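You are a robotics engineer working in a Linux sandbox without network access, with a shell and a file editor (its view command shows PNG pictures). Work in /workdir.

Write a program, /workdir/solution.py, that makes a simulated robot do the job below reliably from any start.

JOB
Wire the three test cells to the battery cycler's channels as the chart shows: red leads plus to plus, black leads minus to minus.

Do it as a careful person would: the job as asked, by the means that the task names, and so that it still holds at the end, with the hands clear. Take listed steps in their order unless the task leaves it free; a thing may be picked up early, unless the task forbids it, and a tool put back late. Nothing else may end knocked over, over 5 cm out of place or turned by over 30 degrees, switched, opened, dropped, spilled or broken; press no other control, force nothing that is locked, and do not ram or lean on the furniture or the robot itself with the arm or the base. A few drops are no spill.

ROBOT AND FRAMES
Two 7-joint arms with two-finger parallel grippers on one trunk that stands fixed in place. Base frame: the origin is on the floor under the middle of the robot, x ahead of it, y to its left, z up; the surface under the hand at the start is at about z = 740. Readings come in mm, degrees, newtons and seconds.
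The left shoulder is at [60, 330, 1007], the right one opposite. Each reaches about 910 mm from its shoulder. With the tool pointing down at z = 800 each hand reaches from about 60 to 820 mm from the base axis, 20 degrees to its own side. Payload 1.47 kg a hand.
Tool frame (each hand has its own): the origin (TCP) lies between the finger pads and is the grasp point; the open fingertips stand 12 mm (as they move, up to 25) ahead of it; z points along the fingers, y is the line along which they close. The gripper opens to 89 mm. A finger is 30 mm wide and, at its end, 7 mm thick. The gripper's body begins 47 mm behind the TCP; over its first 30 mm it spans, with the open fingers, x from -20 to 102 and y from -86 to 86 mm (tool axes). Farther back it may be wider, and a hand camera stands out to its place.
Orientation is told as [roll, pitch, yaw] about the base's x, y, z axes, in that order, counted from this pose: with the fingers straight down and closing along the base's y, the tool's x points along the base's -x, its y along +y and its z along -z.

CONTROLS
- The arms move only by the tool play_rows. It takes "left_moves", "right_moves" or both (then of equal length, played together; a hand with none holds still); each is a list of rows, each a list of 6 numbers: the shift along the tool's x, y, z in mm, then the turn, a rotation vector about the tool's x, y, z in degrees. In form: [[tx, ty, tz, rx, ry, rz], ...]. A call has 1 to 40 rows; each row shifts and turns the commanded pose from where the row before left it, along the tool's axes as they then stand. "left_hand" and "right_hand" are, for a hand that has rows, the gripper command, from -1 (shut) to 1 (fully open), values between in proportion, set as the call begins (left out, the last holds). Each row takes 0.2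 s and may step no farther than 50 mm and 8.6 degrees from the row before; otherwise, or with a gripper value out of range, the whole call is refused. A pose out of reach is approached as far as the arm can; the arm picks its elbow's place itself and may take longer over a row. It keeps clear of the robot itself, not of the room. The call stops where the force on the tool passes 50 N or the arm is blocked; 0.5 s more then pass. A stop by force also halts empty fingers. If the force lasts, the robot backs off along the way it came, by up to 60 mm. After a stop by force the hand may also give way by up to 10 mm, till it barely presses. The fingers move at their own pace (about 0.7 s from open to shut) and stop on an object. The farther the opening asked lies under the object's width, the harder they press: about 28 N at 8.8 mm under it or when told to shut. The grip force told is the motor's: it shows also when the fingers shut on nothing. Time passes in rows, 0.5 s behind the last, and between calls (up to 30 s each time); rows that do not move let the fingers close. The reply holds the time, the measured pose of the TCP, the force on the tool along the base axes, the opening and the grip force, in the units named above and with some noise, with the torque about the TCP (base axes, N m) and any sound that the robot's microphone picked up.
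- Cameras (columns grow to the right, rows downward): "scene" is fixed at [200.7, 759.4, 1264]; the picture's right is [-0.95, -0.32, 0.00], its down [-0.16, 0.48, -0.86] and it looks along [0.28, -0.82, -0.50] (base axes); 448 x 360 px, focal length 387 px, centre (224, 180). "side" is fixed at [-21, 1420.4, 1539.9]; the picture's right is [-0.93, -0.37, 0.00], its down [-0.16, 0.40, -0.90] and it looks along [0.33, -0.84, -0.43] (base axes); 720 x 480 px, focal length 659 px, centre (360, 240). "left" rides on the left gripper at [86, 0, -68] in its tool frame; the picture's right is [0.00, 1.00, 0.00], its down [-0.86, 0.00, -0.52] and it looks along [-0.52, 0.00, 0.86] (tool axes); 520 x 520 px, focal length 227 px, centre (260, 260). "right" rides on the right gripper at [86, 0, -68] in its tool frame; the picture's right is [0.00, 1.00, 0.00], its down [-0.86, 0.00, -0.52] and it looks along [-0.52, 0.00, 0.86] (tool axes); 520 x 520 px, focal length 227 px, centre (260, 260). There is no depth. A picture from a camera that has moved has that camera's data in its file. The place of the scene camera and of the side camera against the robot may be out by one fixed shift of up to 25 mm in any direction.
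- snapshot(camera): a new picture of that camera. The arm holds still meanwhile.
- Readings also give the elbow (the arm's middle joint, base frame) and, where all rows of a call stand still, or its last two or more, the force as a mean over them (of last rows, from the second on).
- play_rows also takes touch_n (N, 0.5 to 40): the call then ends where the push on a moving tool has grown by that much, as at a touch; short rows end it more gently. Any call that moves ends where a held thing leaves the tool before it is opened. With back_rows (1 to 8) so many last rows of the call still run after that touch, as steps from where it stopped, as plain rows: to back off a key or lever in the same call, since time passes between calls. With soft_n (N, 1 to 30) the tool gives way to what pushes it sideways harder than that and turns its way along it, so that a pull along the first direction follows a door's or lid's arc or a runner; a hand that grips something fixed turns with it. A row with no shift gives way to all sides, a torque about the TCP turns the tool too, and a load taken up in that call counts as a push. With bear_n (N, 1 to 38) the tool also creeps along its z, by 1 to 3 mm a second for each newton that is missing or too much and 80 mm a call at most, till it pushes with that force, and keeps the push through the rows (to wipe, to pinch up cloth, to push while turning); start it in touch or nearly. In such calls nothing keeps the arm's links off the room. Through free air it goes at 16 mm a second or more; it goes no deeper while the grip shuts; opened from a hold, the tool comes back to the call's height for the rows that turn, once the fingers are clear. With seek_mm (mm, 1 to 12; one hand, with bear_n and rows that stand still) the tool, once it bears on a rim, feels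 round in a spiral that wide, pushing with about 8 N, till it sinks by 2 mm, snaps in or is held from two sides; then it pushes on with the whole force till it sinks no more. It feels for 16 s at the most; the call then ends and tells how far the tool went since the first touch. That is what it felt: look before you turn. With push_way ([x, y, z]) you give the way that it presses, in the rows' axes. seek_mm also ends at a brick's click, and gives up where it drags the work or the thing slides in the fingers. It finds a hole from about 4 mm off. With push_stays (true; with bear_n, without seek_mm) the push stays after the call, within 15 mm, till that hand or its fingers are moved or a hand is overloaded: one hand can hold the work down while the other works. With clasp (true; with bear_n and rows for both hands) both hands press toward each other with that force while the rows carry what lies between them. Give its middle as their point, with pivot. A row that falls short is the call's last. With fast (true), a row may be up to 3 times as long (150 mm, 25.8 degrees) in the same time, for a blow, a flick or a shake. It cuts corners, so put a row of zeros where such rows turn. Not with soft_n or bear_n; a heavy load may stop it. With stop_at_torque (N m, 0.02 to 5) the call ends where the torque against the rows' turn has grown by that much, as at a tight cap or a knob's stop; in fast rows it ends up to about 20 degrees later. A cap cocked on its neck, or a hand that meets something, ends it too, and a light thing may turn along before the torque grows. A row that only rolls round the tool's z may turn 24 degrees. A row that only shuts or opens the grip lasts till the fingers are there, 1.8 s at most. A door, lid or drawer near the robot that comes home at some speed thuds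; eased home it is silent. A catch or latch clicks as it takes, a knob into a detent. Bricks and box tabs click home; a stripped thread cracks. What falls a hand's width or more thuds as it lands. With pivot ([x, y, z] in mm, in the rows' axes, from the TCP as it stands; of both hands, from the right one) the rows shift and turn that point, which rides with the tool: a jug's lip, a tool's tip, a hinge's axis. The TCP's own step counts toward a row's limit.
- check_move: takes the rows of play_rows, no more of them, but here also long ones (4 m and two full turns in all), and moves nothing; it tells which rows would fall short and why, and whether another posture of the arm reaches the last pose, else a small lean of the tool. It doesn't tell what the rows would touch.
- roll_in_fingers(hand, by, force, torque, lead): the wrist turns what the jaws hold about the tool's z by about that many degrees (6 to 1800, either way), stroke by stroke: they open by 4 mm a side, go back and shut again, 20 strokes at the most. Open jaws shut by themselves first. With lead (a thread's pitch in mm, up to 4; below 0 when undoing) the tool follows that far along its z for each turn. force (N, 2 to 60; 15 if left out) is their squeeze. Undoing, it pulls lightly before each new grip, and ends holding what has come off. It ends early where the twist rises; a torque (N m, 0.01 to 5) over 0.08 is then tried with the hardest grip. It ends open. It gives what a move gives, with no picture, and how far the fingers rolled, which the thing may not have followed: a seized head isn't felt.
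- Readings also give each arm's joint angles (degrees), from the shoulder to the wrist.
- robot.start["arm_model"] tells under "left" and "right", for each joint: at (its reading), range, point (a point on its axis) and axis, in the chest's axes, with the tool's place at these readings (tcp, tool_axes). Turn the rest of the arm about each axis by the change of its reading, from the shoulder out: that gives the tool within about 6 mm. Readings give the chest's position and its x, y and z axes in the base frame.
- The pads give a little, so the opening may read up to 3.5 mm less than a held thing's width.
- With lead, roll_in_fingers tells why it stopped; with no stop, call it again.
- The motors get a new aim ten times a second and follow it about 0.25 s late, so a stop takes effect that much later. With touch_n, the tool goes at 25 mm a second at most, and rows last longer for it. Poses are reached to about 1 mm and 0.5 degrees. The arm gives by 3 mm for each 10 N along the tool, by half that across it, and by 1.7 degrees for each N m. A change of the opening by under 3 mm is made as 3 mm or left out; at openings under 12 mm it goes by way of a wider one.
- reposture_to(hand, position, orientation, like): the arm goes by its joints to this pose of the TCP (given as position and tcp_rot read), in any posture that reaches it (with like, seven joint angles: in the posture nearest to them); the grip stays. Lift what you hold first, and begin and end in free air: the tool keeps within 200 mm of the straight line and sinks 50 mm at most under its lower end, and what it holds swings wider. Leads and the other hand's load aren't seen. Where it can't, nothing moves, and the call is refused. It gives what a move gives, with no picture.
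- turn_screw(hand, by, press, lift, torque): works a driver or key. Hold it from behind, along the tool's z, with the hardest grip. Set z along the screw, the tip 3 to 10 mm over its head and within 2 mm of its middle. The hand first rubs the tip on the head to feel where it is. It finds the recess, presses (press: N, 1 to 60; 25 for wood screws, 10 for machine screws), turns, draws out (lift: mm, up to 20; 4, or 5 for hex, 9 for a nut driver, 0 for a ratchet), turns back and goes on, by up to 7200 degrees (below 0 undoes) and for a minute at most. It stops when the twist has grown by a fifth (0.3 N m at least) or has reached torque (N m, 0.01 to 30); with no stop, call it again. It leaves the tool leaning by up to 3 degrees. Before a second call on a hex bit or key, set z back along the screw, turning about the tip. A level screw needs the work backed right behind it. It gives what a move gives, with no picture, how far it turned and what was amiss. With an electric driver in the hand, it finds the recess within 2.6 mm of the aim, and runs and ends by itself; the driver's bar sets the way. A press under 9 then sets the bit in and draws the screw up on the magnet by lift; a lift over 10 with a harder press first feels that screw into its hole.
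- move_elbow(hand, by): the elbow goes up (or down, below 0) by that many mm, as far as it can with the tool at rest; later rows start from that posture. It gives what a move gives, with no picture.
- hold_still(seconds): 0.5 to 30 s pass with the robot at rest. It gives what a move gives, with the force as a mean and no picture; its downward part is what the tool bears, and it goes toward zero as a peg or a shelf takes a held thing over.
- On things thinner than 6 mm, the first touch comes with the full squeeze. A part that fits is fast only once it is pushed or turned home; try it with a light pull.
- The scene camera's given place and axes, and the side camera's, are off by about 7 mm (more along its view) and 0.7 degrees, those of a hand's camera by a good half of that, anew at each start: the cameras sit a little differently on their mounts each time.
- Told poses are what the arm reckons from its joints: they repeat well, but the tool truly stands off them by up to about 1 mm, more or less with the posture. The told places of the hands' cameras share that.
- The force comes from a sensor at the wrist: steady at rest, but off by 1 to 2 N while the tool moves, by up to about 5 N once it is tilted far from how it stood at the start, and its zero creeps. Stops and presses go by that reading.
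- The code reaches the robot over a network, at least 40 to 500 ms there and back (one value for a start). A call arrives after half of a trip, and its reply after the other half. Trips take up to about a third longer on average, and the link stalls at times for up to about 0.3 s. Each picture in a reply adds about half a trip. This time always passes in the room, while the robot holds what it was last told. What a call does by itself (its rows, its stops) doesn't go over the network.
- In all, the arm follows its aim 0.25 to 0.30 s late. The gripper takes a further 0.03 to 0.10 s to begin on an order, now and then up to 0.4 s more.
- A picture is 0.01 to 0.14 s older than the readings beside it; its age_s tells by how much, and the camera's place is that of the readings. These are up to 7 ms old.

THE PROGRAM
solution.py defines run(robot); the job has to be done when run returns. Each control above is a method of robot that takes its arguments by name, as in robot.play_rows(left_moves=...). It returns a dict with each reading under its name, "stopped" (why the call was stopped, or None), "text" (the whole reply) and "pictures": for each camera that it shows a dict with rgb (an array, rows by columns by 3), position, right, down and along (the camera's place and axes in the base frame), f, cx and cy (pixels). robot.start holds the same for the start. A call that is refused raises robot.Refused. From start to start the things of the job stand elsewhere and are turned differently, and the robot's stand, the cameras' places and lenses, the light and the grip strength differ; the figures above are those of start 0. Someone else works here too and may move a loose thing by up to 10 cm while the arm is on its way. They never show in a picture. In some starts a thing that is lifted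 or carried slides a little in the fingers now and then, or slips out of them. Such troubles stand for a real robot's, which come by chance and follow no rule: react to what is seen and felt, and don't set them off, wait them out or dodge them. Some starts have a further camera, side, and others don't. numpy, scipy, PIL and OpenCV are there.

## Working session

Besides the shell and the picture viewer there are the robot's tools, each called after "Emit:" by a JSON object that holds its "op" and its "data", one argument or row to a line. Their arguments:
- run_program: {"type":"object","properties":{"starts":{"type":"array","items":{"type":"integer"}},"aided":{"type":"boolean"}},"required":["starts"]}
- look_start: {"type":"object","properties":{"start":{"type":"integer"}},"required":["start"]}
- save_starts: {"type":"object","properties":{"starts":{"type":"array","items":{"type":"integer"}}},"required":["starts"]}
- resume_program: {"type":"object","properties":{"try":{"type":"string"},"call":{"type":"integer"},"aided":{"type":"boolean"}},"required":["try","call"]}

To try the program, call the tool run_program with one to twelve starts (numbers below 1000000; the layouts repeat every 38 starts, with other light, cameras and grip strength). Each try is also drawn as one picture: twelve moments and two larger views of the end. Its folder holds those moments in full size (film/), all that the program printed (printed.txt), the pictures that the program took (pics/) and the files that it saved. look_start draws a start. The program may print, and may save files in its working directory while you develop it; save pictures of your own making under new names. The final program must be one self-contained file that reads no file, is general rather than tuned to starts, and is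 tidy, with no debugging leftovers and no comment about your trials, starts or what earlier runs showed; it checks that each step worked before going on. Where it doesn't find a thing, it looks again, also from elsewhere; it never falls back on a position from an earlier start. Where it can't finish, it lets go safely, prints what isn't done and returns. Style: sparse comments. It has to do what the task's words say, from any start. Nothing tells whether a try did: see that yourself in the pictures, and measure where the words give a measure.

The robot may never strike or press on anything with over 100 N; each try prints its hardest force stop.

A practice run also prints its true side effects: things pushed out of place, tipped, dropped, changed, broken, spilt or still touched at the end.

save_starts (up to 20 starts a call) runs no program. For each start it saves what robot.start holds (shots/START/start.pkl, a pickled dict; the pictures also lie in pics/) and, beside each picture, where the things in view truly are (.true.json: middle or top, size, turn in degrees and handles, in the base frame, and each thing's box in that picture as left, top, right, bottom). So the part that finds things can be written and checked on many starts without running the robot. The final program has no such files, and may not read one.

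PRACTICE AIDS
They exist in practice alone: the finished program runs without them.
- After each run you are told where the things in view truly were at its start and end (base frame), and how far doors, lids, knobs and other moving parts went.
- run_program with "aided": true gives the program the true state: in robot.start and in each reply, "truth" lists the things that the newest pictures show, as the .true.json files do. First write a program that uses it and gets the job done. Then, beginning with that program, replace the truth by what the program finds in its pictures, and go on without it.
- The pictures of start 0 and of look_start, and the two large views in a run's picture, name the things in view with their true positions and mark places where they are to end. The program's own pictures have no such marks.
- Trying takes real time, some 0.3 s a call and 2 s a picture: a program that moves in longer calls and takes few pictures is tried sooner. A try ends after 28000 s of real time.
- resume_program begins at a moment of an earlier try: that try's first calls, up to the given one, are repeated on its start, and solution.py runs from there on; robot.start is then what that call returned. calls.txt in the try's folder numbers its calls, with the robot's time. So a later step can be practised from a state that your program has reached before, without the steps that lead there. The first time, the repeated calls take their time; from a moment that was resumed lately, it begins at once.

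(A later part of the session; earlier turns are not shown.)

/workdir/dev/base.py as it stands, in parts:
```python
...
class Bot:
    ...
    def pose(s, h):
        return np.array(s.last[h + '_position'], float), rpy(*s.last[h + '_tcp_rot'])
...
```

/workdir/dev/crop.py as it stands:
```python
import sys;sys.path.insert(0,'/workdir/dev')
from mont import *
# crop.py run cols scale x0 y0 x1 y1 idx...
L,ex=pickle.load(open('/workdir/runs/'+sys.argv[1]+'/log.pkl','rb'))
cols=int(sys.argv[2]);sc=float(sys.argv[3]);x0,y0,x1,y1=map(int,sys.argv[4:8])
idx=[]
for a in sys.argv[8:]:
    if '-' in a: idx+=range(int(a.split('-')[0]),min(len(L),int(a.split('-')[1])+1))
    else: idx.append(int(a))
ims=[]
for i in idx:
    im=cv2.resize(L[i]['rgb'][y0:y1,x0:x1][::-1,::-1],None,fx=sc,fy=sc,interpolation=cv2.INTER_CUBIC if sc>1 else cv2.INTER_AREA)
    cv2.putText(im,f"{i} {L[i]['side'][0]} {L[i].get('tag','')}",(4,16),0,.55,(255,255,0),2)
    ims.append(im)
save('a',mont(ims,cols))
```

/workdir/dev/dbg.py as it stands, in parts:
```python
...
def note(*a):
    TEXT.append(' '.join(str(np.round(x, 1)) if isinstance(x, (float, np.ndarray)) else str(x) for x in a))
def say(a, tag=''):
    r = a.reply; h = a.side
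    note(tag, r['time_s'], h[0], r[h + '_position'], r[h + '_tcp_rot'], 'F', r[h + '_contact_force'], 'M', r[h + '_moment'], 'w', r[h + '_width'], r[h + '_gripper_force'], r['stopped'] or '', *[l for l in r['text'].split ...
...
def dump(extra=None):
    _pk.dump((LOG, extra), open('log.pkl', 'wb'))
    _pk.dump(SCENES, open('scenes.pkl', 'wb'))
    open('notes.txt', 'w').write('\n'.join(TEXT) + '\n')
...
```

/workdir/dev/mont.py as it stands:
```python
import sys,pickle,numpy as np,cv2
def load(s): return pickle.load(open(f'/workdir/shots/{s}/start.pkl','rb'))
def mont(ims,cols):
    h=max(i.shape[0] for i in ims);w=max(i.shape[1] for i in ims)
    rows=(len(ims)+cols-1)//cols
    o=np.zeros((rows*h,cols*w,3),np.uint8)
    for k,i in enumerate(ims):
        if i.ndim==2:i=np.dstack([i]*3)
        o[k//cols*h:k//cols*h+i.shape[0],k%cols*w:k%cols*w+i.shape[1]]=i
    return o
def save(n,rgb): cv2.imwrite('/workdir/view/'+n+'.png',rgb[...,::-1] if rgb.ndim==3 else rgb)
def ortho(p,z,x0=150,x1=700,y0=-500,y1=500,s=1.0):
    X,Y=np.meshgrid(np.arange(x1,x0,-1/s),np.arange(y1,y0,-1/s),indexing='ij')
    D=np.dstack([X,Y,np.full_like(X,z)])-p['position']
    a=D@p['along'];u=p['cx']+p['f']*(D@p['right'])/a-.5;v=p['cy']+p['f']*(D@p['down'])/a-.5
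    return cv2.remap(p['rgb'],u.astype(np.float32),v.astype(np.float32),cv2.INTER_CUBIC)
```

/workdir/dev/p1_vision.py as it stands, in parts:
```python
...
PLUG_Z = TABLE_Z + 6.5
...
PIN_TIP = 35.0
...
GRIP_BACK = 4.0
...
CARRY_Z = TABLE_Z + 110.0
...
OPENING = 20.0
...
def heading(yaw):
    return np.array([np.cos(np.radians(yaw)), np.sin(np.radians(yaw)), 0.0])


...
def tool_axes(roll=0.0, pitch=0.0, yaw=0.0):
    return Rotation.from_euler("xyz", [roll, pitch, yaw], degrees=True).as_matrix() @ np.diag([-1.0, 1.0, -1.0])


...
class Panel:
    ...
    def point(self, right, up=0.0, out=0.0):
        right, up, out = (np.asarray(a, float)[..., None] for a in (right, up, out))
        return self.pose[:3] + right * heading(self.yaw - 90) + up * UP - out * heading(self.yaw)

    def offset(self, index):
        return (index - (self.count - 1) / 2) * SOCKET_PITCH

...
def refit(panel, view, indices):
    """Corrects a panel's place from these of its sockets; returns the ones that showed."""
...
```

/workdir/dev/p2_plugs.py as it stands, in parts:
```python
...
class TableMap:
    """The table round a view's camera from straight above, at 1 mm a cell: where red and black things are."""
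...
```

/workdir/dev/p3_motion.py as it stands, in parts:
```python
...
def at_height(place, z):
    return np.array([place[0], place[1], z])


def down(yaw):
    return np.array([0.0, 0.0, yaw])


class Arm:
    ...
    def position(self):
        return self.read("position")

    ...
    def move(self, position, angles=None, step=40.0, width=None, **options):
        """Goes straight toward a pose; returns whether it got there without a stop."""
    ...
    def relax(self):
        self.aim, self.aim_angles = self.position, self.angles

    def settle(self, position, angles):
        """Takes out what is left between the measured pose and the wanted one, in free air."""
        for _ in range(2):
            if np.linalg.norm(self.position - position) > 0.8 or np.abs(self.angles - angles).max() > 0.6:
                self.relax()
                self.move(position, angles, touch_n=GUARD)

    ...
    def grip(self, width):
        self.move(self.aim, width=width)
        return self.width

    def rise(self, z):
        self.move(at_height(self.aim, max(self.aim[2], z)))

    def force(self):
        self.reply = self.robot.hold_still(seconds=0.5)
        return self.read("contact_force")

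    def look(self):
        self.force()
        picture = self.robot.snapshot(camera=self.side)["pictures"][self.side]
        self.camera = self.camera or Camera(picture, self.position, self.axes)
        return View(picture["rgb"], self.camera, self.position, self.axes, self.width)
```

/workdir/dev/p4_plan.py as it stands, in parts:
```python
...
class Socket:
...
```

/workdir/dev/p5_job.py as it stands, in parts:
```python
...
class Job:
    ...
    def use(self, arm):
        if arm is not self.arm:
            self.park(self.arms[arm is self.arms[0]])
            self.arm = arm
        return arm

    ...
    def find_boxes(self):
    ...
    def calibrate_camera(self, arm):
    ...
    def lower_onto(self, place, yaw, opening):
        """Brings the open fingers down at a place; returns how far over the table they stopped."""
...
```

View /workdir/view/a.png

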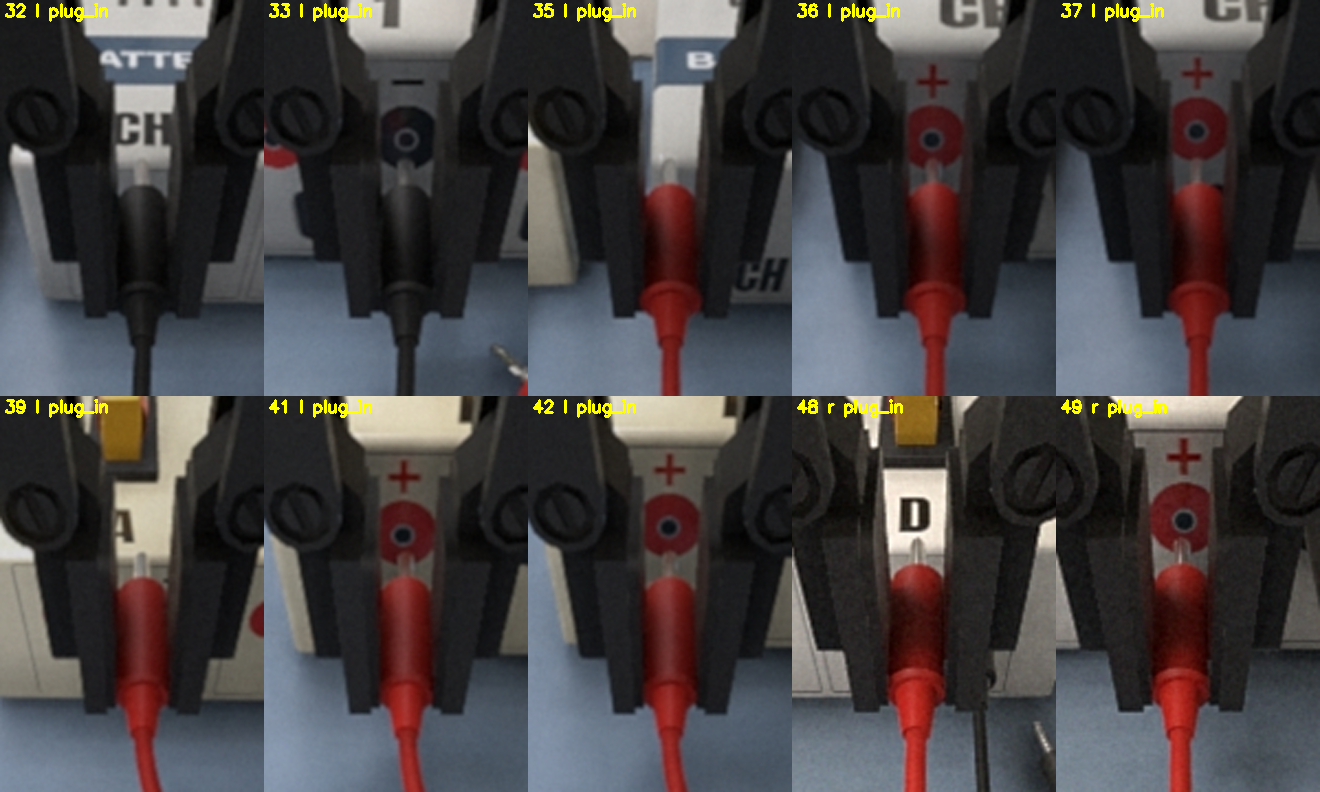

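```bash
cd /workdir; grep -n '^in \|^=====\|^home\|TROUBLE' runs/012_start0/notes.txt | cut -c1-420 | sed -n 1,70p; cat dev/e6.py | head -60
```

```text
24:===== black [510.7 -20.7 746.5] -> CH 3 -
31:in 6.6 129.3 r [535.6, -50.0, 810.4] [-0.1, 0.2, 1.4] F [-4.8, -1.4, 1.3] M [-0.01, -0.04, -0.04] w 12.7 27.6 
32:home 24 18.9 131.3 r [548.0, -49.4, 810.4] [-0.3, 0.5, 1.4] F [-12.6, -4.5, 3.8] M [-0.04, 0.0, -0.09] w 12.7 27.9  heard: snap
34:===== red [473.7 107.6 746.5] -> CH 3 +
41:in 7.0 172.7 l [535.2, -11.7, 809.0] [0.3, 0.0, 1.6] F [-4.0, -1.2, 0.5] M [0.01, -0.05, -0.04] w 12.7 27.6 
42:home 24 19.5 174.7 l [547.8, -11.4, 809.3] [0.4, 0.3, 1.6] F [-9.4, 0.4, 2.5] M [0.05, 0.03, 0.02] w 12.7 27.7  heard: snap
43:home 27 19.9 175.6 l [548.2, -11.5, 809.3] [0.6, 0.5, 1.6] F [-16.4, 2.3, 6.0] M [0.1, -0.01, 0.07] w 12.7 27.5 
45:===== black [480.4 227.1 746.5] -> cell B -
52:in 7.0 210.5 l [538.2, 243.6, 809.3] [-0.1, 0.3, 4.1] F [-4.0, -1.1, 1.3] M [0.11, -0.04, 0.0] w 12.7 27.9 
53:home 24 19.5 212.4 l [550.8, 244.2, 809.5] [-0.1, 0.6, 4.1] F [-11.0, -0.5, 4.3] M [0.11, -0.05, 0.01] w 12.7 27.4  heard: snap
55:===== black [489.1 176.4 746.5] -> CH 1 -
62:in 7.0 247.1 l [532.8, 102.2, 809.5] [-0.1, 0.3, 1.8] F [-3.8, -0.2, 1.9] M [0.03, -0.04, 0.0] w 12.7 27.9 
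63:home 24 19.4 248.9 l [545.3, 102.5, 809.7] [0.0, 0.5, 1.7] F [-11.6, 0.8, 5.5] M [0.06, -0.04, 0.02] w 12.7 28.5  heard: snap
65:===== red [400.7 270.5 746.5] -> CH 1 +
72:in 3.6 289.2 l [528.8, 139.5, 808.3] [0.1, 0.7, 2.0] F [-1.1, -0.3, 0.0] M [0.06, -0.07, 0.0] w 12.7 28.3 stopped in row 6 (left hand): the force on the tool changed by as much as was asked; the commanded pose now lies on the row's line, as far along as the tool got stopped in row 6 (left hand): the force on the tool changed by as much as was asked; the commanded pose now lies on the row's line, as far along as th
74:TROUBLE a plug didn't go home in CH 1 +
75:===== red [484.7  57.5 746.5] -> cell A +
84:in 1.4 353.3 l [525.4, 356.6, 808.4] [-0.1, 0.6, 3.8] F [-1.1, -0.6, 0.5] M [0.06, -0.15, 0.01] w 12.7 28.1 stopped in row 6 (left hand): the force on the tool changed by as much as was asked; the commanded pose now lies on the row's line, as far along as the tool got stopped in row 6 (left hand): the force on the tool changed by as much as was asked; the commanded pose now lies on the row's line, as far along as 
86:TROUBLE a plug didn't go home in cell A +
87:===== black [ 513.6 -319.5  746.5] -> cell D -
94:in 7.1 411.0 r [551.0, -338.2, 809.7] [-0.3, 0.2, 0.3] F [-6.4, -1.1, 1.2] M [0.04, -0.08, -0.01] w 12.7 28.0 
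95:home 24 18.6 413.0 r [562.7, -338.1, 809.8] [-0.4, 0.6, 0.3] F [-14.6, -2.3, 4.5] M [0.0, -0.03, -0.03] w 12.7 28.3  heard: snap
97:===== red [ 478.6 -210.5  746.5] -> cell D +
106:in 7.0 451.0 r [550.4, -300.3, 809.0] [-0.3, -0.1, 0.6] F [-5.1, -2.4, 1.4] M [0.04, -0.15, -0.05] w 12.7 27.9 
107:home 24 19.4 452.8 r [562.9, -299.9, 809.1] [-0.3, 0.2, 0.7] F [-11.3, -2.5, 3.4] M [-0.01, -0.01, -0.07] w 12.7 27.8  heard: snap
109:===== red [420.9 319.  746.5] -> cell B +
123:in 7.5 515.4 l [536.5, 281.6, 809.3] [0.2, 0.3, 3.9] F [-5.1, -2.1, 2.0] M [0.04, -0.12, -0.05] w 12.7 27.3 
124:home 24 19.5 517.4 l [548.6, 282.3, 809.7] [0.2, 0.6, 3.9] F [-9.8, -2.0, 4.4] M [0.05, -0.06, -0.03] w 12.7 27.8  heard: snap
125:home 27 19.7 518.3 l [548.8, 282.3, 809.8] [0.3, 0.8, 4.0] F [-17.5, -1.8, 7.9] M [0.06, -0.12, -0.01] w 12.7 28.4 
127:===== black [507.6 -72.6 746.5] -> cell A -
143:in 6.9 598.3 l [532.9, 319.4, 809.8] [0.2, 0.3, 3.9] F [-4.1, -0.5, 0.0] M [0.0, -0.08, 0.01] w 12.7 27.6 
144:home 24 19.4 600.0 l [545.4, 320.2, 809.8] [0.2, 0.4, 3.9] F [-9.9, -0.9, 4.2] M [0.01, -0.07, 0.01] w 12.7 27.7  heard: snap
145:home 27 19.9 601.2 l [546.0, 320.3, 809.8] [0.2, 0.6, 3.8] F [-14.9, -1.6, 6.3] M [-0.01, -0.09, 0.02] w 12.7 27.6 
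147:===== red [ 458.5 -158.1  746.5] -> CH 4 +
154:in 7.1 640.8 r [537.0, -88.3, 809.5] [0.2, 0.1, 1.7] F [-3.7, -1.5, 1.0] M [0.04, -0.12, -0.03] w 12.7 27.6 
155:home 24 18.2 642.6 r [548.2, -87.8, 809.7] [0.0, 0.5, 1.6] F [-10.4, -4.0, 3.1] M [0.05, -0.04, -0.1] w 12.7 27.8 
156:home 27 20.0 643.7 r [550.1, -87.7, 809.6] [0.0, 0.6, 1.7] F [-15.1, -5.3, 4.7] M [-0.02, -0.07, -0.13] w 12.7 28.0  heard: snap
158:===== black [ 520.4 -371.4  746.5] -> CH 4 -
172:in 7.3 709.5 r [538.2, -126.0, 809.4] [-0.1, 0.3, 1.4] F [-6.0, 0.0, 0.2] M [0.03, -0.09, 0.01] w 12.7 28.1 
173:home 24 19.1 711.2 r [550.1, -125.6, 809.5] [-0.3, 0.6, 1.3] F [-13.1, -3.1, 3.8] M [-0.05, -0.01, -0.05] w 12.7 27.8  heard: snap
175:===== red [413.5 270.2 746.5] -> CH 1 +
214:in 7.0 878.8 l [531.9, 140.0, 809.3] [0.1, -0.1, 1.7] F [-4.5, 1.1, 2.0] M [0.06, -0.06, 0.04] w 12.7 28.3 
215:home 24 19.5 880.6 l [544.5, 140.1, 809.3] [0.2, 0.2, 1.7] F [-10.1, 3.3, 3.8] M [0.12, 0.02, 0.09] w 12.7 28.0  heard: snap
217:===== red [533.3  46.2 746.5] -> cell A +
260:TROUBLE a red plug wasn't found
261:===== red [487.6  60.6 746.5] -> cell A +
291:TROUBLE a red plug wasn't found
292:===== red [487.6  60.6 746.5] -> cell A +
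322:TROUBLE a red plug wasn't found
323:===== red [487.6  60.6 746.5] -> cell A +
353:TROUBLE a red plug wasn't found
354:===== red [487.6  60.6 746.5] -> cell A +
384:TROUBLE a red plug wasn't found
385:===== red [487.6  60.6 746.5] -> cell A +
415:TROUBLE a red plug wasn't found
416:===== red [487.6  60.6 746.5] -> cell A +
446:TROUBLE a red plug wasn't found
GRASP_Z = TABLE_Z + 26.2
def refit(panel, view, free, reach=8):
    for reach in (reach, 0):
        found = {i: measure_socket(view, panel, i, reach) for i in free}
        found = {i: uv for i, uv in found.items() if uv is not None}
        if not found:
            return 0
        prior = panel.pose.copy()
        def misses(x):
            panel.pose = prior + [x[0], x[1], 0, x[2]]
            return np.r_[(view.project(panel.socket(np.array(list(found)))) - list(found.values())).ravel(), 0.3 * x / [5, 5, 0.5]]
        r = misses(least_squares(misses, np.zeros(3), loss='soft_l1', f_scale=0.5).x)
    note('refit', list(found), r[:-3])
    return len(found)

def run(robot):
    try:
        run2(robot)
    finally:
        dump()

def run2(robot):
    L, R = Arm(robot, 'left'), Arm(robot, 'right')
    P = None; plugs = []
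    def park(o):
        o.move([*o.aim[:2], max(o.aim[2], 900)])
        o.move([380, o.sign * 400, 1020], tool_axes())
    for a, o in ((L, R), (R, L)):
        park(o)
        a.move([380, 0, 1040], tool_axes(0, -15, 0))
        V = [a.look()]
        P = P or find_panels(V[0])
        own = [P[0 if a.sign > 0 else 2], P[1]]
        m = (own[0].pose[:3] + P[1].pose[:3]) / 2
        for (dx, dy, dz), rpy in [((-110, 0, 90), (0, -30, 0)), ((-90, 60, 70), (0, -10, -25)), ((-90, -60, 70), (0, -10, 25)), ((-70, 0, 75), (20, 0, 0)), ((-70, 0, 75), (-20, 0, 0))]:
            a.move(m + [dx, dy, dz], tool_axes(*rpy)); V.append(a.look())
        note('CAL', calibrate(a.camera, V, own), a.camera.correction, *[p.pose for p in P])
        c = P[1].pose
        for y in (380, 230, 80):
            x = (c[0] + own[0].pose[0]) / 2
            a.move([x - 85, c[1] + a.sign * y, 930], tool_axes())
            plugs += TableMap(a.look(), P).plugs()
    keep = []
    for p in sorted(plugs, key=lambda p: -p.score):
        if all(np.linalg.norm(p.centre - q.centre) > 11 for q in keep): keep.append(p)
    leads = {}
    for colour in (RED, BLACK):
        ps = sorted([p for p in keep if p.colour == colour][:6], key=lambda p: -p.centre[1])
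        note(colour, *[np.r_[p.centre[:2], p.yaw, p.score * 100] for p in ps])
        for k in range(3): leads[colour, k] = ps[2 * k:2 * k + 2]
    loose = sum(leads.values(), [])
    def update(m):
        seen = m.plugs()
        for colour in (RED, BLACK):
            A = [p for p in loose if p.colour == colour]; B = [p for p in seen if p.colour == colour]
            if not A or not B: continue
            C = np.array([[np.sqrt(np.linalg.norm(p.centre - q.centre)) for q in B] for p in A])
            for i, j in zip(*linear_sum_assignment(C)):
                if C[i, j] ** 2 < 200: A[i].centre, A[i].yaw, A[i].seen = B[j].centre, B[j].yaw, m
    todo = [(RED, 2, 0, 1, 6), (BLACK, 2, 1, 2, 3), (BLACK, 2, 0, 1, 7), (RED, 2, 1, 2, 2),
```

```bash
cd /workdir; ls runs/012_start0 | head; sed -n 1,5p runs/012_start0/calls.txt | cut -c1-200; awk 'NR>=225 && NR<=260' runs/012_start0/calls.txt | cut -c1-200; for r in runs/01[01]*; do echo $r; grep -v '^\[pic' $r/notes.txt 2>/dev/null | cut -c1-170 | head -70; done
```

```text
calls.txt
film
film.png
log.pkl
notes.txt
pics
printed.txt
scenes.pkl
solution.py
1 0.9 s play_rows
2 3.1 s play_rows
3 4.0 s play_rows
4 6.0 s play_rows
5 7.2 s hold_still
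225 351.1 s snapshot
226 353.3 s play_rows
227 354.9 s play_rows
228 356.1 s hold_still
229 356.3 s snapshot
230 358.8 s play_rows
231 371.8 s play_rows
232 375.9 s play_rows
233 377.1 s play_rows
234 378.6 s play_rows
235 379.7 s play_rows
236 382.5 s play_rows
237 383.4 s play_rows
238 385.5 s play_rows
239 386.7 s hold_still
240 387.0 s snapshot
241 387.6 s check_move
242 388.6 s play_rows
243 389.8 s play_rows
244 390.7 s play_rows
245 394.1 s play_rows
246 395.2 s play_rows
247 399.4 s play_rows
248 400.7 s play_rows
249 401.9 s hold_still
250 402.1 s snapshot
251 404.1 s play_rows
252 406.5 s play_rows
253 407.5 s play_rows
254 408.7 s hold_still
255 409.0 s snapshot
256 411.0 s play_rows
257 413.0 s play_rows
258 413.9 s play_rows
259 415.1 s play_rows
260 416.3 s play_rows
runs/010_start0
CAL 0.1 [ 1.4 -4.4  3.3 -0.1  0.2 -0.5] [565.7 302.9 789.8   4.1] [566.3   8.1 790.    1.5] [ 584. -289.  790.   -2.]
CAL 0.1 [-2.7 -2.6 11.9 -0.2  0.2  0.3] [565.7 302.9 789.8   4.1] [567.2   7.2 790.2   1.2] [ 582.  -281.7  789.7    0.3]
red [419.  319.5 -20.5  99.8] [400.8 270.7 -20.   99.9] [472.2 108.   12.   98.4] [483.   57.3  11.6  95.8] [ 453.2 -166.2   29.4   98. ] [ 478.7 -211.2   29.3   98.9]
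black [479.7 227.5   8.9  96.4] [487.7 177.    9.4  90.9] [509.8 -19.3  -3.7  87.6] [507.3 -73.4  -2.4  92.4] [ 514.  -319.5    6.5   74.8] [ 520.4 -372.9    7.4   78.8]
===== red 2 0 1 6
down 85.5 r [449.3, -167.3, 765.5] [-0.1, 0.3, 29.0] F [0.2, -0.2, 0.0] M [0.02, 0.02, 0.0] w 23.7 0.0 
grip 86.6 r [449.2, -167.5, 765.5] [-0.1, 0.3, 29.0] F [0.3, -0.5, 0.1] M [0.06, 0.04, 0.0] w 12.7 28.3 
lift 88.2 r [450.0, -167.2, 849.8] [-0.1, 0.3, 29.0] F [0.2, 0.1, -0.5] M [-0.01, 0.03, 0.02] w 12.7 28.0 
carry 89.7 r [505.8, -88.1, 849.2] [0.0, 0.2, 1.3] F [-0.4, -0.1, -0.6] M [-0.01, -0.08, 0.0] w 12.7 27.9 
pre 91.9 r [510.2, -89.3, 809.6] [-0.1, 0.3, 1.3] F [-0.2, 0.3, -0.2] M [-0.05, -0.03, 0.0] w 12.7 28.2 
refit [2, 3, 4] [ 0.   0.1  0.  -0.1 -0.   0. ]
shift [-0.2  0.   0.  -0.1]
in 7.0 99.4 r [536.9, -87.9, 809.1] [0.3, 0.1, 1.1] F [-3.3, 0.9, 0.7] M [0.03, 0.03, 0.05] w 12.7 28.2 
rest 7.0 100.6 r [536.9, -87.9, 809.1] [0.3, 0.1, 1.1] F [-3.3, 0.9, 0.6] M [0.03, 0.04, 0.05] w 12.7 27.5 
home 19.7 102.8 r [549.8, -87.4, 809.3] [-0.1, 0.6, 1.1] F [-15.2, -3.6, 5.5] M [-0.03, 0.04, -0.05] w 12.7 27.6  heard: snap
rest 19.7 104.0 r [549.8, -87.4, 809.3] [-0.1, 0.6, 1.1] F [-15.0, -3.5, 5.3] M [-0.05, 0.05, -0.05] w 12.7 27.9 
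unload 19.7 105.0 r [549.7, -87.7, 809.2] [0.3, 0.3, 1.2] F [-1.3, 3.5, -4.3] M [0.06, 0.08, 0.13] w 12.7 28.2 
open 106.6 r [549.8, -87.7, 809.3] [0.3, 0.3, 1.2] F [0.0, 0.2, -0.2] M [-0.03, 0.0, 0.0] w 21.6 0.0 
===== black 2 1 2 3
down 116.5 r [515.3, -374.1, 766.0] [0.0, -0.1, 7.1] F [-0.3, 0.0, -0.3] M [-0.01, -0.04, 0.01] w 24.4 0.0 
grip 117.7 r [515.3, -374.2, 766.2] [0.0, -0.1, 7.1] F [-0.4, 0.0, -0.3] M [-0.01, -0.04, 0.01] w 12.7 28.2 
lift 119.2 r [515.1, -374.1, 849.4] [0.2, 0.2, 7.1] F [-0.2, -0.5, -0.7] M [0.05, -0.03, 0.0] w 12.7 27.9 
carry 120.2 r [518.1, -341.2, 849.7] [-0.1, 0.1, 0.4] F [-0.3, -0.9, -0.5] M [0.12, -0.05, 0.01] w 12.7 28.1 
pre 124.4 r [523.9, -339.1, 809.7] [0.1, 0.2, 0.4] F [-0.3, -0.3, -0.5] M [0.03, -0.04, 0.01] w 12.7 28.0 
refit [0, 1] [-0.2 -0.1  0.2  0. ]
shift [1.  1.  0.  0.2]
in 8.7 128.7 r [553.3, -338.2, 809.9] [0.1, 0.3, 0.4] F [-3.0, -1.0, 1.2] M [-0.03, 0.01, -0.02] w 12.7 28.3 
rest 8.8 130.0 r [553.4, -338.2, 809.9] [0.1, 0.3, 0.4] F [-2.8, -1.0, 1.0] M [-0.03, 0.0, -0.01] w 12.7 28.1 
home 17.7 132.4 r [562.6, -338.1, 809.0] [0.0, 1.1, 0.5] F [-3.4, -0.8, 1.2] M [0.02, 0.02, 0.0] w 12.7 27.7 stopped in row 7 (right hand): the force on the tool changed 
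rest 17.7 133.6 r [562.3, -338.2, 808.7] [0.3, 0.4, 0.4] F [-3.7, -0.8, 0.6] M [0.01, 0.07, 0.0] w 12.7 27.8 
unload 17.7 134.6 r [562.3, -338.3, 808.6] [0.3, 0.4, 0.5] F [0.3, 0.0, -2.8] M [0.01, 0.08, 0.03] w 12.7 27.9 
open 135.8 r [562.1, -338.3, 809.5] [-0.2, 0.2, 0.5] F [-0.5, 0.1, -0.1] M [-0.02, -0.08, 0.01] w 21.6 0.1 
===== black 2 0 1 7
down 144.7 r [522.9, -315.5, 767.0] [0.1, -0.2, -7.2] F [-1.9, 1.3, 5.6] M [-0.18, -0.11, -0.02] w 24.4 0.1 
grip 145.8 r [522.5, -318.3, 766.9] [0.3, -0.2, -7.5] F [-3.2, -2.7, 6.3] M [-0.1, -0.07, -0.09] w 12.7 27.9 
lift 147.2 r [522.6, -317.4, 848.7] [0.3, 0.1, -7.2] F [0.2, 0.1, -0.2] M [-0.02, 0.02, 0.0] w 12.7 28.0 
carry 148.9 r [505.7, -128.2, 849.6] [0.2, 0.1, 1.1] F [0.0, -0.2, -0.1] M [0.0, -0.02, 0.01] w 12.7 27.5 
pre 150.1 r [510.4, -127.4, 810.4] [0.3, 0.1, 1.2] F [-0.2, 0.0, -0.5] M [-0.01, -0.02, 0.01] w 12.7 27.7 
refit [3, 4, 5] [-0.   0.   0.1  0.  -0.1 -0. ]
shift [ 0.3  0.   0.  -0. ]
in 5.7 154.4 r [536.7, -126.0, 810.5] [0.2, 0.4, 1.3] F [-7.3, -0.9, 2.6] M [-0.01, 0.01, -0.02] w 12.7 27.7 
rest 5.7 155.6 r [536.7, -126.0, 810.5] [0.2, 0.4, 1.3] F [-7.1, -0.9, 2.5] M [0.0, 0.02, -0.02] w 12.7 28.1 
home 12.3 158.0 r [543.9, -125.7, 809.3] [-0.3, 2.1, 1.5] F [-0.5, 0.4, 0.0] M [0.0, 0.09, 0.0] w 12.7 27.7 stopped in row 7 (right hand): the force on the tool changed b
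rest 12.3 159.3 r [543.9, -125.7, 809.3] [-0.3, 2.1, 1.4] F [0.0, 0.0, -0.2] M [-0.01, 0.06, 0.0] w 12.7 27.8 
unload 12.2 160.2 r [543.8, -125.7, 809.3] [-0.3, 2.1, 1.4] F [0.1, -0.3, -0.2] M [0.0, 0.05, 0.0] w 12.7 28.1 
open 161.4 r [543.9, -125.7, 809.2] [-0.3, 2.1, 1.4] F [-0.1, 0.1, 0.0] M [-0.01, 0.0, 0.0] w 21.6 0.1 
===== red 2 1 2 2
down 171.6 r [485.7, -216.3, 766.7] [-0.2, -0.2, -15.1] F [-0.3, -0.2, 0.0] M [0.02, -0.05, 0.02] w 24.7 0.1 
grip 172.7 r [485.6, -216.6, 766.3] [-0.2, -0.2, -15.1] F [-0.2, -0.1, 0.0] M [0.01, -0.03, 0.01] w 12.7 27.7 
lift 174.1 r [485.6, -216.3, 850.0] [-0.2, -0.2, -15.2] F [0.4, 0.0, -0.3] M [-0.02, 0.04, 0.01] w 12.7 28.1 
carry 175.5 r [519.4, -300.3, 850.9] [-0.2, -0.4, 0.4] F [0.0, 0.0, -0.2] M [0.0, 0.0, 0.0] w 12.7 28.0 
pre 177.6 r [524.7, -300.4, 809.1] [0.0, 0.3, 0.8] F [-0.1, -0.2, -0.3] M [0.01, -0.02, 0.02] w 12.7 28.5 
refit [0] [0. 0.]
shift [-0.3 -0.6  0.   0. ]
in 7.7 183.1 r [551.5, -300.1, 809.6] [0.1, -0.1, 0.3] F [-4.8, -0.3, 1.5] M [-0.05, 0.05, 0.0] w 12.7 27.8 
rest 7.7 184.3 r [551.5, -300.1, 809.6] [0.1, -0.1, 0.3] F [-4.8, -0.3, 1.4] M [-0.05, 0.04, 0.0] w 12.7 27.8 
home 19.7 186.5 r [563.7, -300.0, 809.9] [0.0, 0.4, 0.4] F [-19.8, -1.8, 8.1] M [-0.01, 0.02, -0.02] w 12.7 27.8  heard: snap
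rest 19.6 187.7 r [563.7, -300.0, 809.9] [0.0, 0.5, 0.4] F [-19.6, -1.9, 8.1] M [0.0, 0.04, -0.02] w 12.7 28.4 
unload 19.7 188.6 r [563.6, -300.2, 809.8] [0.3, 0.1, 0.4] F [1.9, 2.1, -6.9] M [0.06, 0.12, 0.07] w 12.7 28.1 
open 190.2 r [563.7, -300.2, 809.9] [0.3, 0.1, 0.4] F [-0.2, 0.0, -0.2] M [-0.01, -0.04, 0.02] w 21.6 0.1 
===== red 0 0 0 2
down 202.6 l [417.0, 320.3, 766.0] [-0.3, -0.2, -20.9] F [0.2, -0.3, 0.1] M [0.03, 0.0, -0.01] w 23.7 0.1 
grip 203.8 l [416.6, 320.5, 766.0] [-0.3, -0.2, -20.9] F [-0.2, -0.5, -0.3] M [0.06, -0.05, 0.0] w 12.7 27.9 
lift 205.1 l [416.7, 321.1, 850.1] [-0.3, -0.2, -20.9] F [-0.5, -0.6, -0.4] M [0.06, -0.09, -0.01] w 12.7 28.1 
carry 206.8 l [503.1, 279.5, 849.5] [-0.4, 0.1, 4.2] F [-0.3, -0.5, -0.2] M [0.05, -0.05, -0.01] w 12.7 28.2 
pre 210.9 l [508.9, 279.1, 809.7] [0.1, 0.2, 4.1] F [-0.3, -0.4, -0.6] M [0.04, -0.06, -0.01] w 12.7 27.8 
refit [0] [ 0. -0.]
shift [ 0.9  0.2  0.  -0. ]
in 6.8 215.2 l [536.0, 281.1, 809.3] [0.2, 0.1, 4.2] F [-6.7, 0.7, 2.5] M [0.07, -0.05, 0.04] w 12.7 27.9 
rest 6.8 216.4 l [536.0, 281.1, 809.3] [0.2, 0.1, 4.2] F [-6.6, 0.7, 2.3] M [0.06, -0.07, 0.05] w 12.7 27.9 
runs/011_start1
```

```bash
cd /workdir; cat dev/ld.py; cat dev/e4.py dev/e5.py dev/e7.py | head -60; grep -B1 '^in ' runs/012_start0/notes.txt | grep pic | awk '{print $2}' | tr '\n' ' '; python3 dev/crop.py 012_start0 7 5 240 335 280 400 $(grep -B1 '^in ' runs/012_start0/notes.txt | grep pic | awk '{print $2}')
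```

```text
import sys;sys.path.insert(0,'/workdir/dev')
from mont import *
import importlib.util,time
def mod(*parts):
    src=''.join(open('/workdir/dev/'+p+'.py').read() for p in parts)
    g={};exec(compile(src,'sol','exec'),g);return g
np.set_printoptions(precision=2,suppress=True,linewidth=200)
def views(run,g):
    L,ex=pickle.load(open('/workdir/runs/'+run+'/log.pkl','rb'))
    out=[];cams={}
    for l in L:
        if l['side'] not in cams:
            c=g['Camera'].__new__(g['Camera']);c.__dict__.update(l['cam']);cams[l['side']]=c
        v=g['View'](l['rgb'],cams[l['side']],l['position'],l['axes'],l['width']);v.l=l
        out.append(v)
    return out,ex
def run(robot):
    rd = dict(robot.start)
    L, R = Arm(robot, 'left', rd), Arm(robot, 'right', rd)
    L.move([480, 150, 1000], tool_axes(0,0,0), width=24); say(L)
    out=[]
    for yaw in (0, 45, 90):
        L.move([480,150,1000], tool_axes(0,0,yaw)); say(L)
        R.move([400,-60,980], tool_axes(0,-55,75)); say(R)
        R.look(); out.append((L.position,L.axes,L.width))
    R.move([400,-250,1000], tool_axes(0,0,0))
    L.move([480,150,1000], tool_axes(0,0,0)); L.look()
    L.grip(13); L.look()
    dump(out)
def run(robot):
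    rd = dict(robot.start)
    L, R = Arm(robot, 'left', rd), Arm(robot, 'right', rd)
    R.move([380, -400, 1020], tool_axes())
    def rows(a, poses):
        p, A = a.aim, a.aim_axes; out = []
        for q, B in poses:
            out.append(np.r_[A.T @ (np.array(q) - p), Rotation.from_matrix(A.T @ B).as_rotvec(degrees=True)].tolist()); p, A = np.array(q), B
        return out
    for poses in ([([500, 100, 766], tool_axes())], [([500, 100, 766], tool_axes(0, 0, -100)), ([600, -300, 810], tool_axes()), ([500,0,800],tool_axes())], [([500, 100, 766], tool_axes(0, 0, 150))],[([500, 100, 766], tool_axes(0, 0, -120))]):
        r = robot.check_move(left_moves=rows(L, poses))
        print({k: v for k, v in r.items()})
    L.move([500,0,900],tool_axes()); say(L)
    L.move([700,-350,900],tool_axes()); say(L)
    L.move(L.aim+[0,0,20]); say(L)
    L.move([500,0,900],tool_axes()); say(L)
    L.move([500,0,900],tool_axes(0,0,-90)); say(L)
    L.move([500,0,900],tool_axes(0,0,-170)); say(L)
    L.move([500,0,900],tool_axes(0,0,0)); say(L)
    print(robot.start['arm_model']['left'])
def run(robot):
    L, R = Arm(robot, 'left'), Arm(robot, 'right')
    R.move([380, -400, 1020], tool_axes())
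    L.move([380, 400, 1020], tool_axes())
    for x, y in ((350,500),(500,500),(650,500),(350,250),(500,250),(650,250),(350,0),(500,0),(620,0),(400,-150),(520,-150)):
        out = []
        for yaw in (-105, -90, -75, -60, -45, -30, 60, 90, 120, 150, 179):
            A = tool_axes(yaw=yaw)
            out.append(yaw if L.reaches((np.array([x, y, 880.]), A), (np.array([x, y, 766.]), A)) else '.')
        print(x, y, *out)
24 27 30 33 36 41 45 49 54 60 63 68 83 
```

View /workdir/view/a.png

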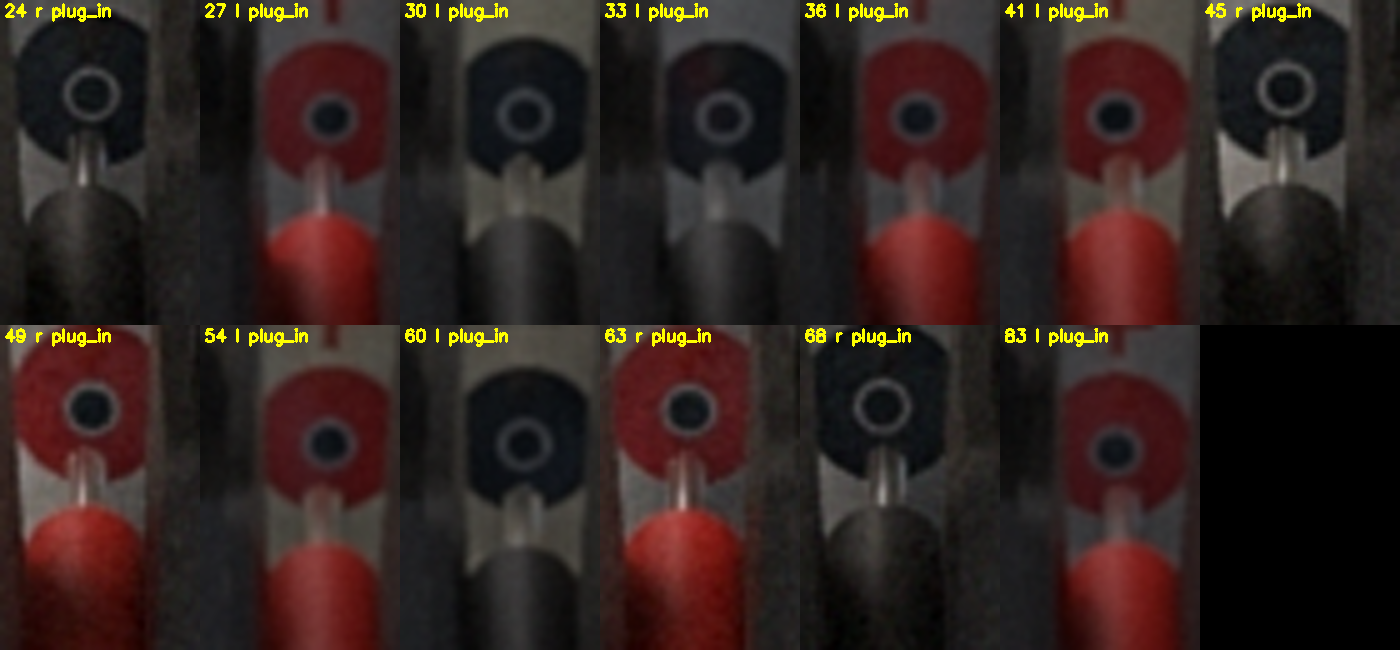

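```bash
cd /workdir; for r in runs/00[45689]*; do echo $r; wc -l $r/printed.txt; done; grep -il seek runs/*/solution.py; sed 's/ M \[[^]]*\]//' runs/006_start0/printed.txt | cut -c1-170 | head -90
```

```text
runs/004_start0
34 runs/004_start0/printed.txt
runs/005_start0
48 runs/005_start0/printed.txt
runs/006_start0
42 runs/006_start0/printed.txt
runs/008_start0
12 runs/008_start0/printed.txt
runs/009_start0
12 runs/009_start0/printed.txt
0 0 0 0 pre depth -6.4 right 0.3 up 0.0 aimerr [-0.29 -0.14  0.18] F [-0.2  0.  -0.1]  False
      push depth 11.2 right -0.1 up -0.6 aimerr [-0.75  0.14 -0.42] F [-3.3  1.   0.1]  False
1 0 0 0 pre depth -6.5 right 1.7 up 0.3 aimerr [-0.46 -0.54  0.38] F [-0.1 -0.2 -0.5]  False
      push depth 10.9 right -0.1 up -0.5 aimerr [-1.02  0.94 -0.32] F [-3.3  2.2  0.8]  False
2 0 0 0 pre depth -6.0 right 2.8 up 0.1 aimerr [ 0.07 -0.64  0.18] F [-0.3 -0.1 -0.4]  False
      push depth 2.0 right 0.6 up -0.8 aimerr [-0.07  1.1  -0.42] F [-2.   1.8  0.9] stopped in row 10  False
3 0 0 0 pre depth -5.9 right 3.3 up 0.6 aimerr [ 0.11 -0.15  0.58] F [-0.2 -0.1 -0.5]  False
      push depth 0.3 right 3.8 up -0.6 aimerr [ 0.04 -0.58 -0.42] F [-1.1 -0.1 -0.3] stopped in row 9 ( False
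4 0 0 0 pre depth -6.0 right 5.1 up -0.0 aimerr [ 0.14 -0.85  0.18] F [ 0.1 -0.3  0.2]  False
      push depth 0.3 right 5.5 up -1.3 aimerr [ 0.09 -1.29 -1.02] F [-1.4 -0.4 -0.2] stopped in row 9 ( False
   [pic 0 left t=99]
-1 0 0 0 pre depth -5.7 right -0.3 up 0.0 aimerr [ 0.48 -0.44  0.28] F [-0.1 -0.4 -0.2]  False
      push depth 10.7 right -0.2 up -0.7 aimerr [-1.18 -0.76 -0.52] F [-3.3 -1.3 -1.2]  False
-2 0 0 0 pre depth -5.4 right -1.6 up -0.1 aimerr [ 0.65 -0.33 -0.12] F [-0.1 -0.2 -0.3]  False
      push depth 10.9 right -0.3 up -0.8 aimerr [-0.91 -1.56 -0.62] F [-3.4 -3.2  0.1]  False
-3 0 0 0 pre depth -5.7 right -3.6 up 0.6 aimerr [0.21 0.57 0.58] F [ 0.1  0.  -0.2]  False
      push depth 3.5 right -0.4 up -0.5 aimerr [ 0.16 -2.37 -0.52] F [ 1.5 -3.4 -1.6] stopped in row 9 ( False
0 1 0 0 pre depth -7.3 right -0.2 up 1.1 aimerr [-1.29  0.16  0.08] F [-0.3 -0.4 -0.1]  False
      push depth 9.9 right -0.2 up -0.3 aimerr [-2.05  0.04 -1.12] F [-3.1 -0.6 -2.2]  False
0 2 0 0 pre depth -7.2 right 0.3 up 2.2 aimerr [-1.19 -0.34  0.18] F [-0.1 -0.3  0.1]  False
      push depth 9.5 right -0.0 up -0.3 aimerr [-2.35 -0.16 -1.92] F [-3.3 -0.2 -3.5]  False
0 3 0 0 pre depth -6.9 right 0.4 up 3.0 aimerr [-0.89 -0.44 -0.02] F [-0.3 -0.1 -0.5]  False
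      push depth 8.2 right 0.1 up 0.2 aimerr [ 0.01 -0.21 -2.42] F [ 2.6 -0.6 -5.7] stopped in row 13  False
0 4 0 0 pre depth -7.8 right 0.5 up 4.0 aimerr [-1.79 -0.64 -0.12] F [-0.2 -0.4  0.1]  False
      push depth 6.1 right -0.1 up 0.8 aimerr [-0.01  0.13 -2.82] F [ 0.3 -1.  -3.1] stopped in row 13  False
   [pic 1 left t=144]
0 -1 0 0 pre depth -5.6 right 0.5 up -1.3 aimerr [ 0.41 -0.34 -0.32] F [-0.6 -0.4 -0.2]  False
      push depth 0.1 right 0.6 up -2.2 aimerr [ 0.03 -0.47 -0.82] F [-0.8 -0.5  0.1] stopped in row 9 ( False
0 -2 0 0 pre depth -6.0 right 0.5 up -2.1 aimerr [ 0.01 -0.34 -0.12] F [-0.1  0.  -0.2]  False
      push depth 0.1 right 1.2 up -3.1 aimerr [ 0.07 -1.06 -0.82] F [-0.5 -0.2 -0.7] stopped in row 9 ( False
0 -3 0 0 pre depth -6.0 right -0.1 up -3.5 aimerr [ 0.11  0.26 -0.22] F [-0.1 -0.5 -0.1]  False
      push depth 0.2 right 0.9 up -3.7 aimerr [ 0.05 -0.66 -0.52] F [-1.3 -0.6 -0.3] stopped in row 9 ( False
   [pic 2 left t=160]
0 0 0 4 pre depth -5.6 right -0.0 up -0.0 aimerr [0.43 0.27 0.18] F [ 0.   0.  -0.1]  False
      push depth 0.7 right 0.5 up 0.2 aimerr [ 0.02 -0.29  0.38] F [-0.6  0.3  0.3] stopped in row 8 ( False
0 0 0 8 pre depth -5.9 right -0.3 up 0.4 aimerr [0.16 0.45 0.58] F [ 0.  -0.1 -0.3]  False
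      push depth 0.9 right 0.1 up 0.5 aimerr [ 0.   -0.03  0.78] F [-0.7 -0.3 -0.3] stopped in row 8 ( False
0 0 -4 0 pre depth -5.9 right 0.7 up 0.0 aimerr [ 0.19 -0.55  0.05] F [-0.5 -0.2 -0.3]  False
      push depth 0.3 right 0.2 up 0.2 aimerr [ 0.01 -0.09  0.35] F [-0.2 -0.4  0.4] stopped in row 8 ( False
0 0 4 0 pre depth -6.2 right 0.7 up -0.8 aimerr [-0.06 -0.54 -0.69] F [ 0.  -0.4 -0.1]  False
      push depth 1.0 right 0.5 up -0.1 aimerr [ 0.03 -0.42  0.21] F [-0.7 -0.7  0.2] stopped in row 8 ( False
   [pic 3 left t=182]
```

```bash
cd /workdir; cat dev/build.sh; cat > dev/e8.py <<'E'
def run(robot):
    try:
        run2(robot)
    finally:
        dump()

def run2(robot):
    job = Job(robot)
    arm = job.use(job.arms[0])
    job.panels = job.find_boxes()
    job.calibrate_camera(arm)
    cyc = job.panels[1]
    arm.move([cyc.pose[0] - 85, cyc.pose[1] + 130, 930], down(0), width=OPENING)
    plugs = [p for p in TableMap(arm.look(), job.panels).plugs() if p.score > 0.8]
    socket = Socket(cyc, 0, 'x'); panel = cyc
    plug = min(plugs, key=lambda p: np.linalg.norm(p.centre - socket.point(60)))
    job.lower_onto(plug.point(-GRIP_BACK), plug.yaw, OPENING); arm.grip(0); say(arm, 'grip')
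    tip = np.array([-PIN_TIP - GRIP_BACK, 0.0, arm.position[2] - PLUG_Z])
    def tool_at(depth, r=0, u=0):
        return panel.point(panel.offset(0) + r, u, -depth) - tool_axes(yaw=panel.yaw) @ tip
    def where():
        d = arm.position + arm.axes @ tip - socket.point()
        return 'depth %.1f right %.1f up %.1f' % (d @ heading(panel.yaw), d @ heading(panel.yaw - 90), d[2])
    arm.rise(CARRY_Z)
    arm.move(at_height(tool_at(-22, -26), CARRY_Z), down(panel.yaw))
    note(refit(panel, arm.look(), range(8)))
    arm.move(at_height(tool_at(-14), CARRY_Z), down(panel.yaw))
    arm.move(tool_at(-8))
    for mode, r, u in [('soft', 0, 0), ('soft', 2, 0), ('soft', 0, -2), ('soft', 0, 2), ('soft', -2.7, 0), ('seek', 0, 0), ('seek', 2, 0), ('seek', 0, -2), ('seek', 0, 2), ('seek', -3.5, 0), ('seek', 0, -3.5), ('seek', 3, 3), ('full', 1.5, -1.5)]:
        arm.move(tool_at(-5, r, u), down(panel.yaw)); arm.settle(tool_at(-5, r, u), down(panel.yaw))
        arm.look()
        note('=====', mode, r, u, where(), arm.reply['time_s'])
        if mode == 'soft':
            arm.move(tool_at(9, r, u), down(panel.yaw), step=2.0, soft_n=1.5)
        else:
            arm.reply = robot.play_rows(left_moves=[[0] * 6] * 2, bear_n=12 if mode == 'seek' else 22, seek_mm=5, push_way=[-1, 0, 0])
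        arm.relax()
        say(arm, where())
        if mode == 'full': break
        arm.move(arm.aim - 22 * heading(panel.yaw), step=6)
    arm.force(); say(arm, where())
    arm.look()
    arm.grip(22); arm.rise(900); arm.look()
E
cat dev/p1_vision.py dev/p2_plugs.py dev/p2b_chart.py dev/p3_motion.py dev/p4_plan.py dev/p5_job.py dev/dbg.py dev/e8.py > solution.py; cp runs/012_start0/solution.py dev/sol_012.py
```

```text
cd /workdir
if [ "$1" = final ]; then cat dev/p1_vision.py dev/p2_plugs.py dev/p2b_chart.py dev/p3_motion.py dev/p4_plan.py dev/p5_job.py | grep -v '#DBG' > solution.py
else cat dev/p1_vision.py dev/p2_plugs.py dev/p2b_chart.py dev/p3_motion.py dev/dbg.py dev/p4_plan.py dev/p5_job.py > solution.py; fi
python3 -c "import ast;ast.parse(open('/workdir/solution.py').read())"
```

Emit:
{"op": "run_program", "data": {
  "starts": [2,3],
  "aided": true
}}

```text
start 2: the program ran to its end; ended at 179 s after 119 calls; force stops 0; side effects: none; picture: runs/013_start2/film.png
truly, at the start (base frame, mm): red test lead middle [368.0, 336.0, 743.0]; red banana plug middle [483.0, 430.0, 746.0], turned -61.0 degrees; red banana plug middle [509.0, 384.0, 746.0], turned -61.0 degrees; black test lead middle [401.0, 249.0, 743.0]; black banana plug middle [535.0, 312.0, 746.0], turned -75.0 degrees; black banana plug middle [549.0, 262.0, 746.0], turned -75.0 degrees; red test lead middle [376.0, 73.0, 743.0]; red banana plug middle [484.0, 175.0, 746.0], turned -54.0 degrees; red banana plug middle [501.0, 146.0, 746.0], turned -54.0 degrees; black test lead middle [383.0, 36.0, 745.0]; black banana plug middle [534.0, 57.0, 746.0], turned -90.0 degrees; black banana plug middle [524.0, 6.0, 746.0], turned -94.0 degrees; red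 test lead middle [414.0, -45.0, 743.0]; red banana plug middle [562.0, -47.0, 746.0], turned -101.0 degrees; red banana plug middle [552.0, -98.0, 746.0], turned -101.0 degrees; black test lead middle [341.0, -195.0, 743.0]
truly, at the end (base frame, mm): red test lead middle [368.0, 336.0, 743.0]; red banana plug middle [483.0, 430.0, 746.0], turned -61.0 degrees; red banana plug middle [509.0, 384.0, 746.0], turned -61.0 degrees; black test lead middle [432.0, 235.0, 752.0]; black banana plug middle [542.0, 316.0, 747.0], turned -74.0 degrees; black banana plug middle [592.0, 243.0, 789.0], turned -89.0 degrees; red test lead middle [376.0, 73.0, 743.0]; red banana plug middle [484.0, 175.0, 746.0], turned -54.0 degrees; red banana plug middle [501.0, 146.0, 746.0], turned -54.0 degrees; black test lead middle [383.0, 36.0, 745.0]; black banana plug middle [534.0, 57.0, 746.0], turned -90.0 degrees; black banana plug middle [524.0, 6.0, 746.0], turned -94.0 degrees; red test lead middle [414.0, -45.0, 743.0]; red banana plug middle [562.0, -47.0, 746.0], turned -101.0 degrees; red banana plug middle [552.0, -98.0, 746.0], turned -101.0 degrees; black test lead middle [341.0, -195.0, 743.0]

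start 3: the program ran to its end; ended at 166 s after 118 calls; force stops 0; side effects: none; picture: runs/013_start3/film.png
truly, at the start (base frame, mm): red test lead middle [335.0, 283.0, 743.0]; red banana plug middle [482.0, 265.0, 746.0], turned -107.0 degrees; red banana plug middle [467.0, 216.0, 746.0], turned -107.0 degrees; black test lead middle [347.0, 86.0, 743.0]; black banana plug middle [489.0, 130.0, 746.0], turned -83.0 degrees; black banana plug middle [496.0, 79.0, 746.0], turned -83.0 degrees; red test lead middle [404.0, -5.0, 743.0]; red banana plug middle [549.0, 32.0, 746.0], turned -82.0 degrees; red banana plug middle [551.0, -20.0, 746.0], turned -86.0 degrees; black test lead middle [362.0, -78.0, 743.0]; black banana plug middle [504.0, -95.0, 746.0], turned -104.0 degrees; black banana plug middle [500.0, -144.0, 746.0], turned -107.0 degrees; red test lead middle [410.0, -260.0, 745.0]; red banana plug middle [544.0, -195.0, 746.0], turned -66.0 degrees; red banana plug middle [555.0, -239.0, 747.0], turned -71.0 degrees; black test lead middle [382.0, -255.0, 743.0]
truly, at the end (base frame, mm): red test lead middle [335.0, 283.0, 743.0]; red banana plug middle [482.0, 265.0, 746.0], turned -107.0 degrees; red banana plug middle [467.0, 216.0, 746.0], turned -107.0 degrees; black test lead middle [347.0, 86.0, 743.0]; black banana plug middle [489.0, 130.0, 746.0], turned -83.0 degrees; black banana plug middle [496.0, 79.0, 747.0], turned -83.0 degrees; red test lead middle [428.0, 56.0, 752.0]; red banana plug middle [584.0, 81.0, 789.0], turned -84.0 degrees; red banana plug middle [552.0, -20.0, 747.0], turned -106.0 degrees; black test lead middle [362.0, -78.0, 743.0]; black banana plug middle [504.0, -95.0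, 746.0], turned -104.0 degrees; black banana plug middle [500.0, -144.0, 746.0], turned -107.0 degrees; red test lead middle [410.0, -260.0, 745.0]; red banana plug middle [544.0, -195.0, 746.0], turned -66.0 degrees; red banana plug middle [555.0, -239.0, 747.0], turned -71.0 degrees; black test lead middle [382.0, -255.0, 743.0]
```

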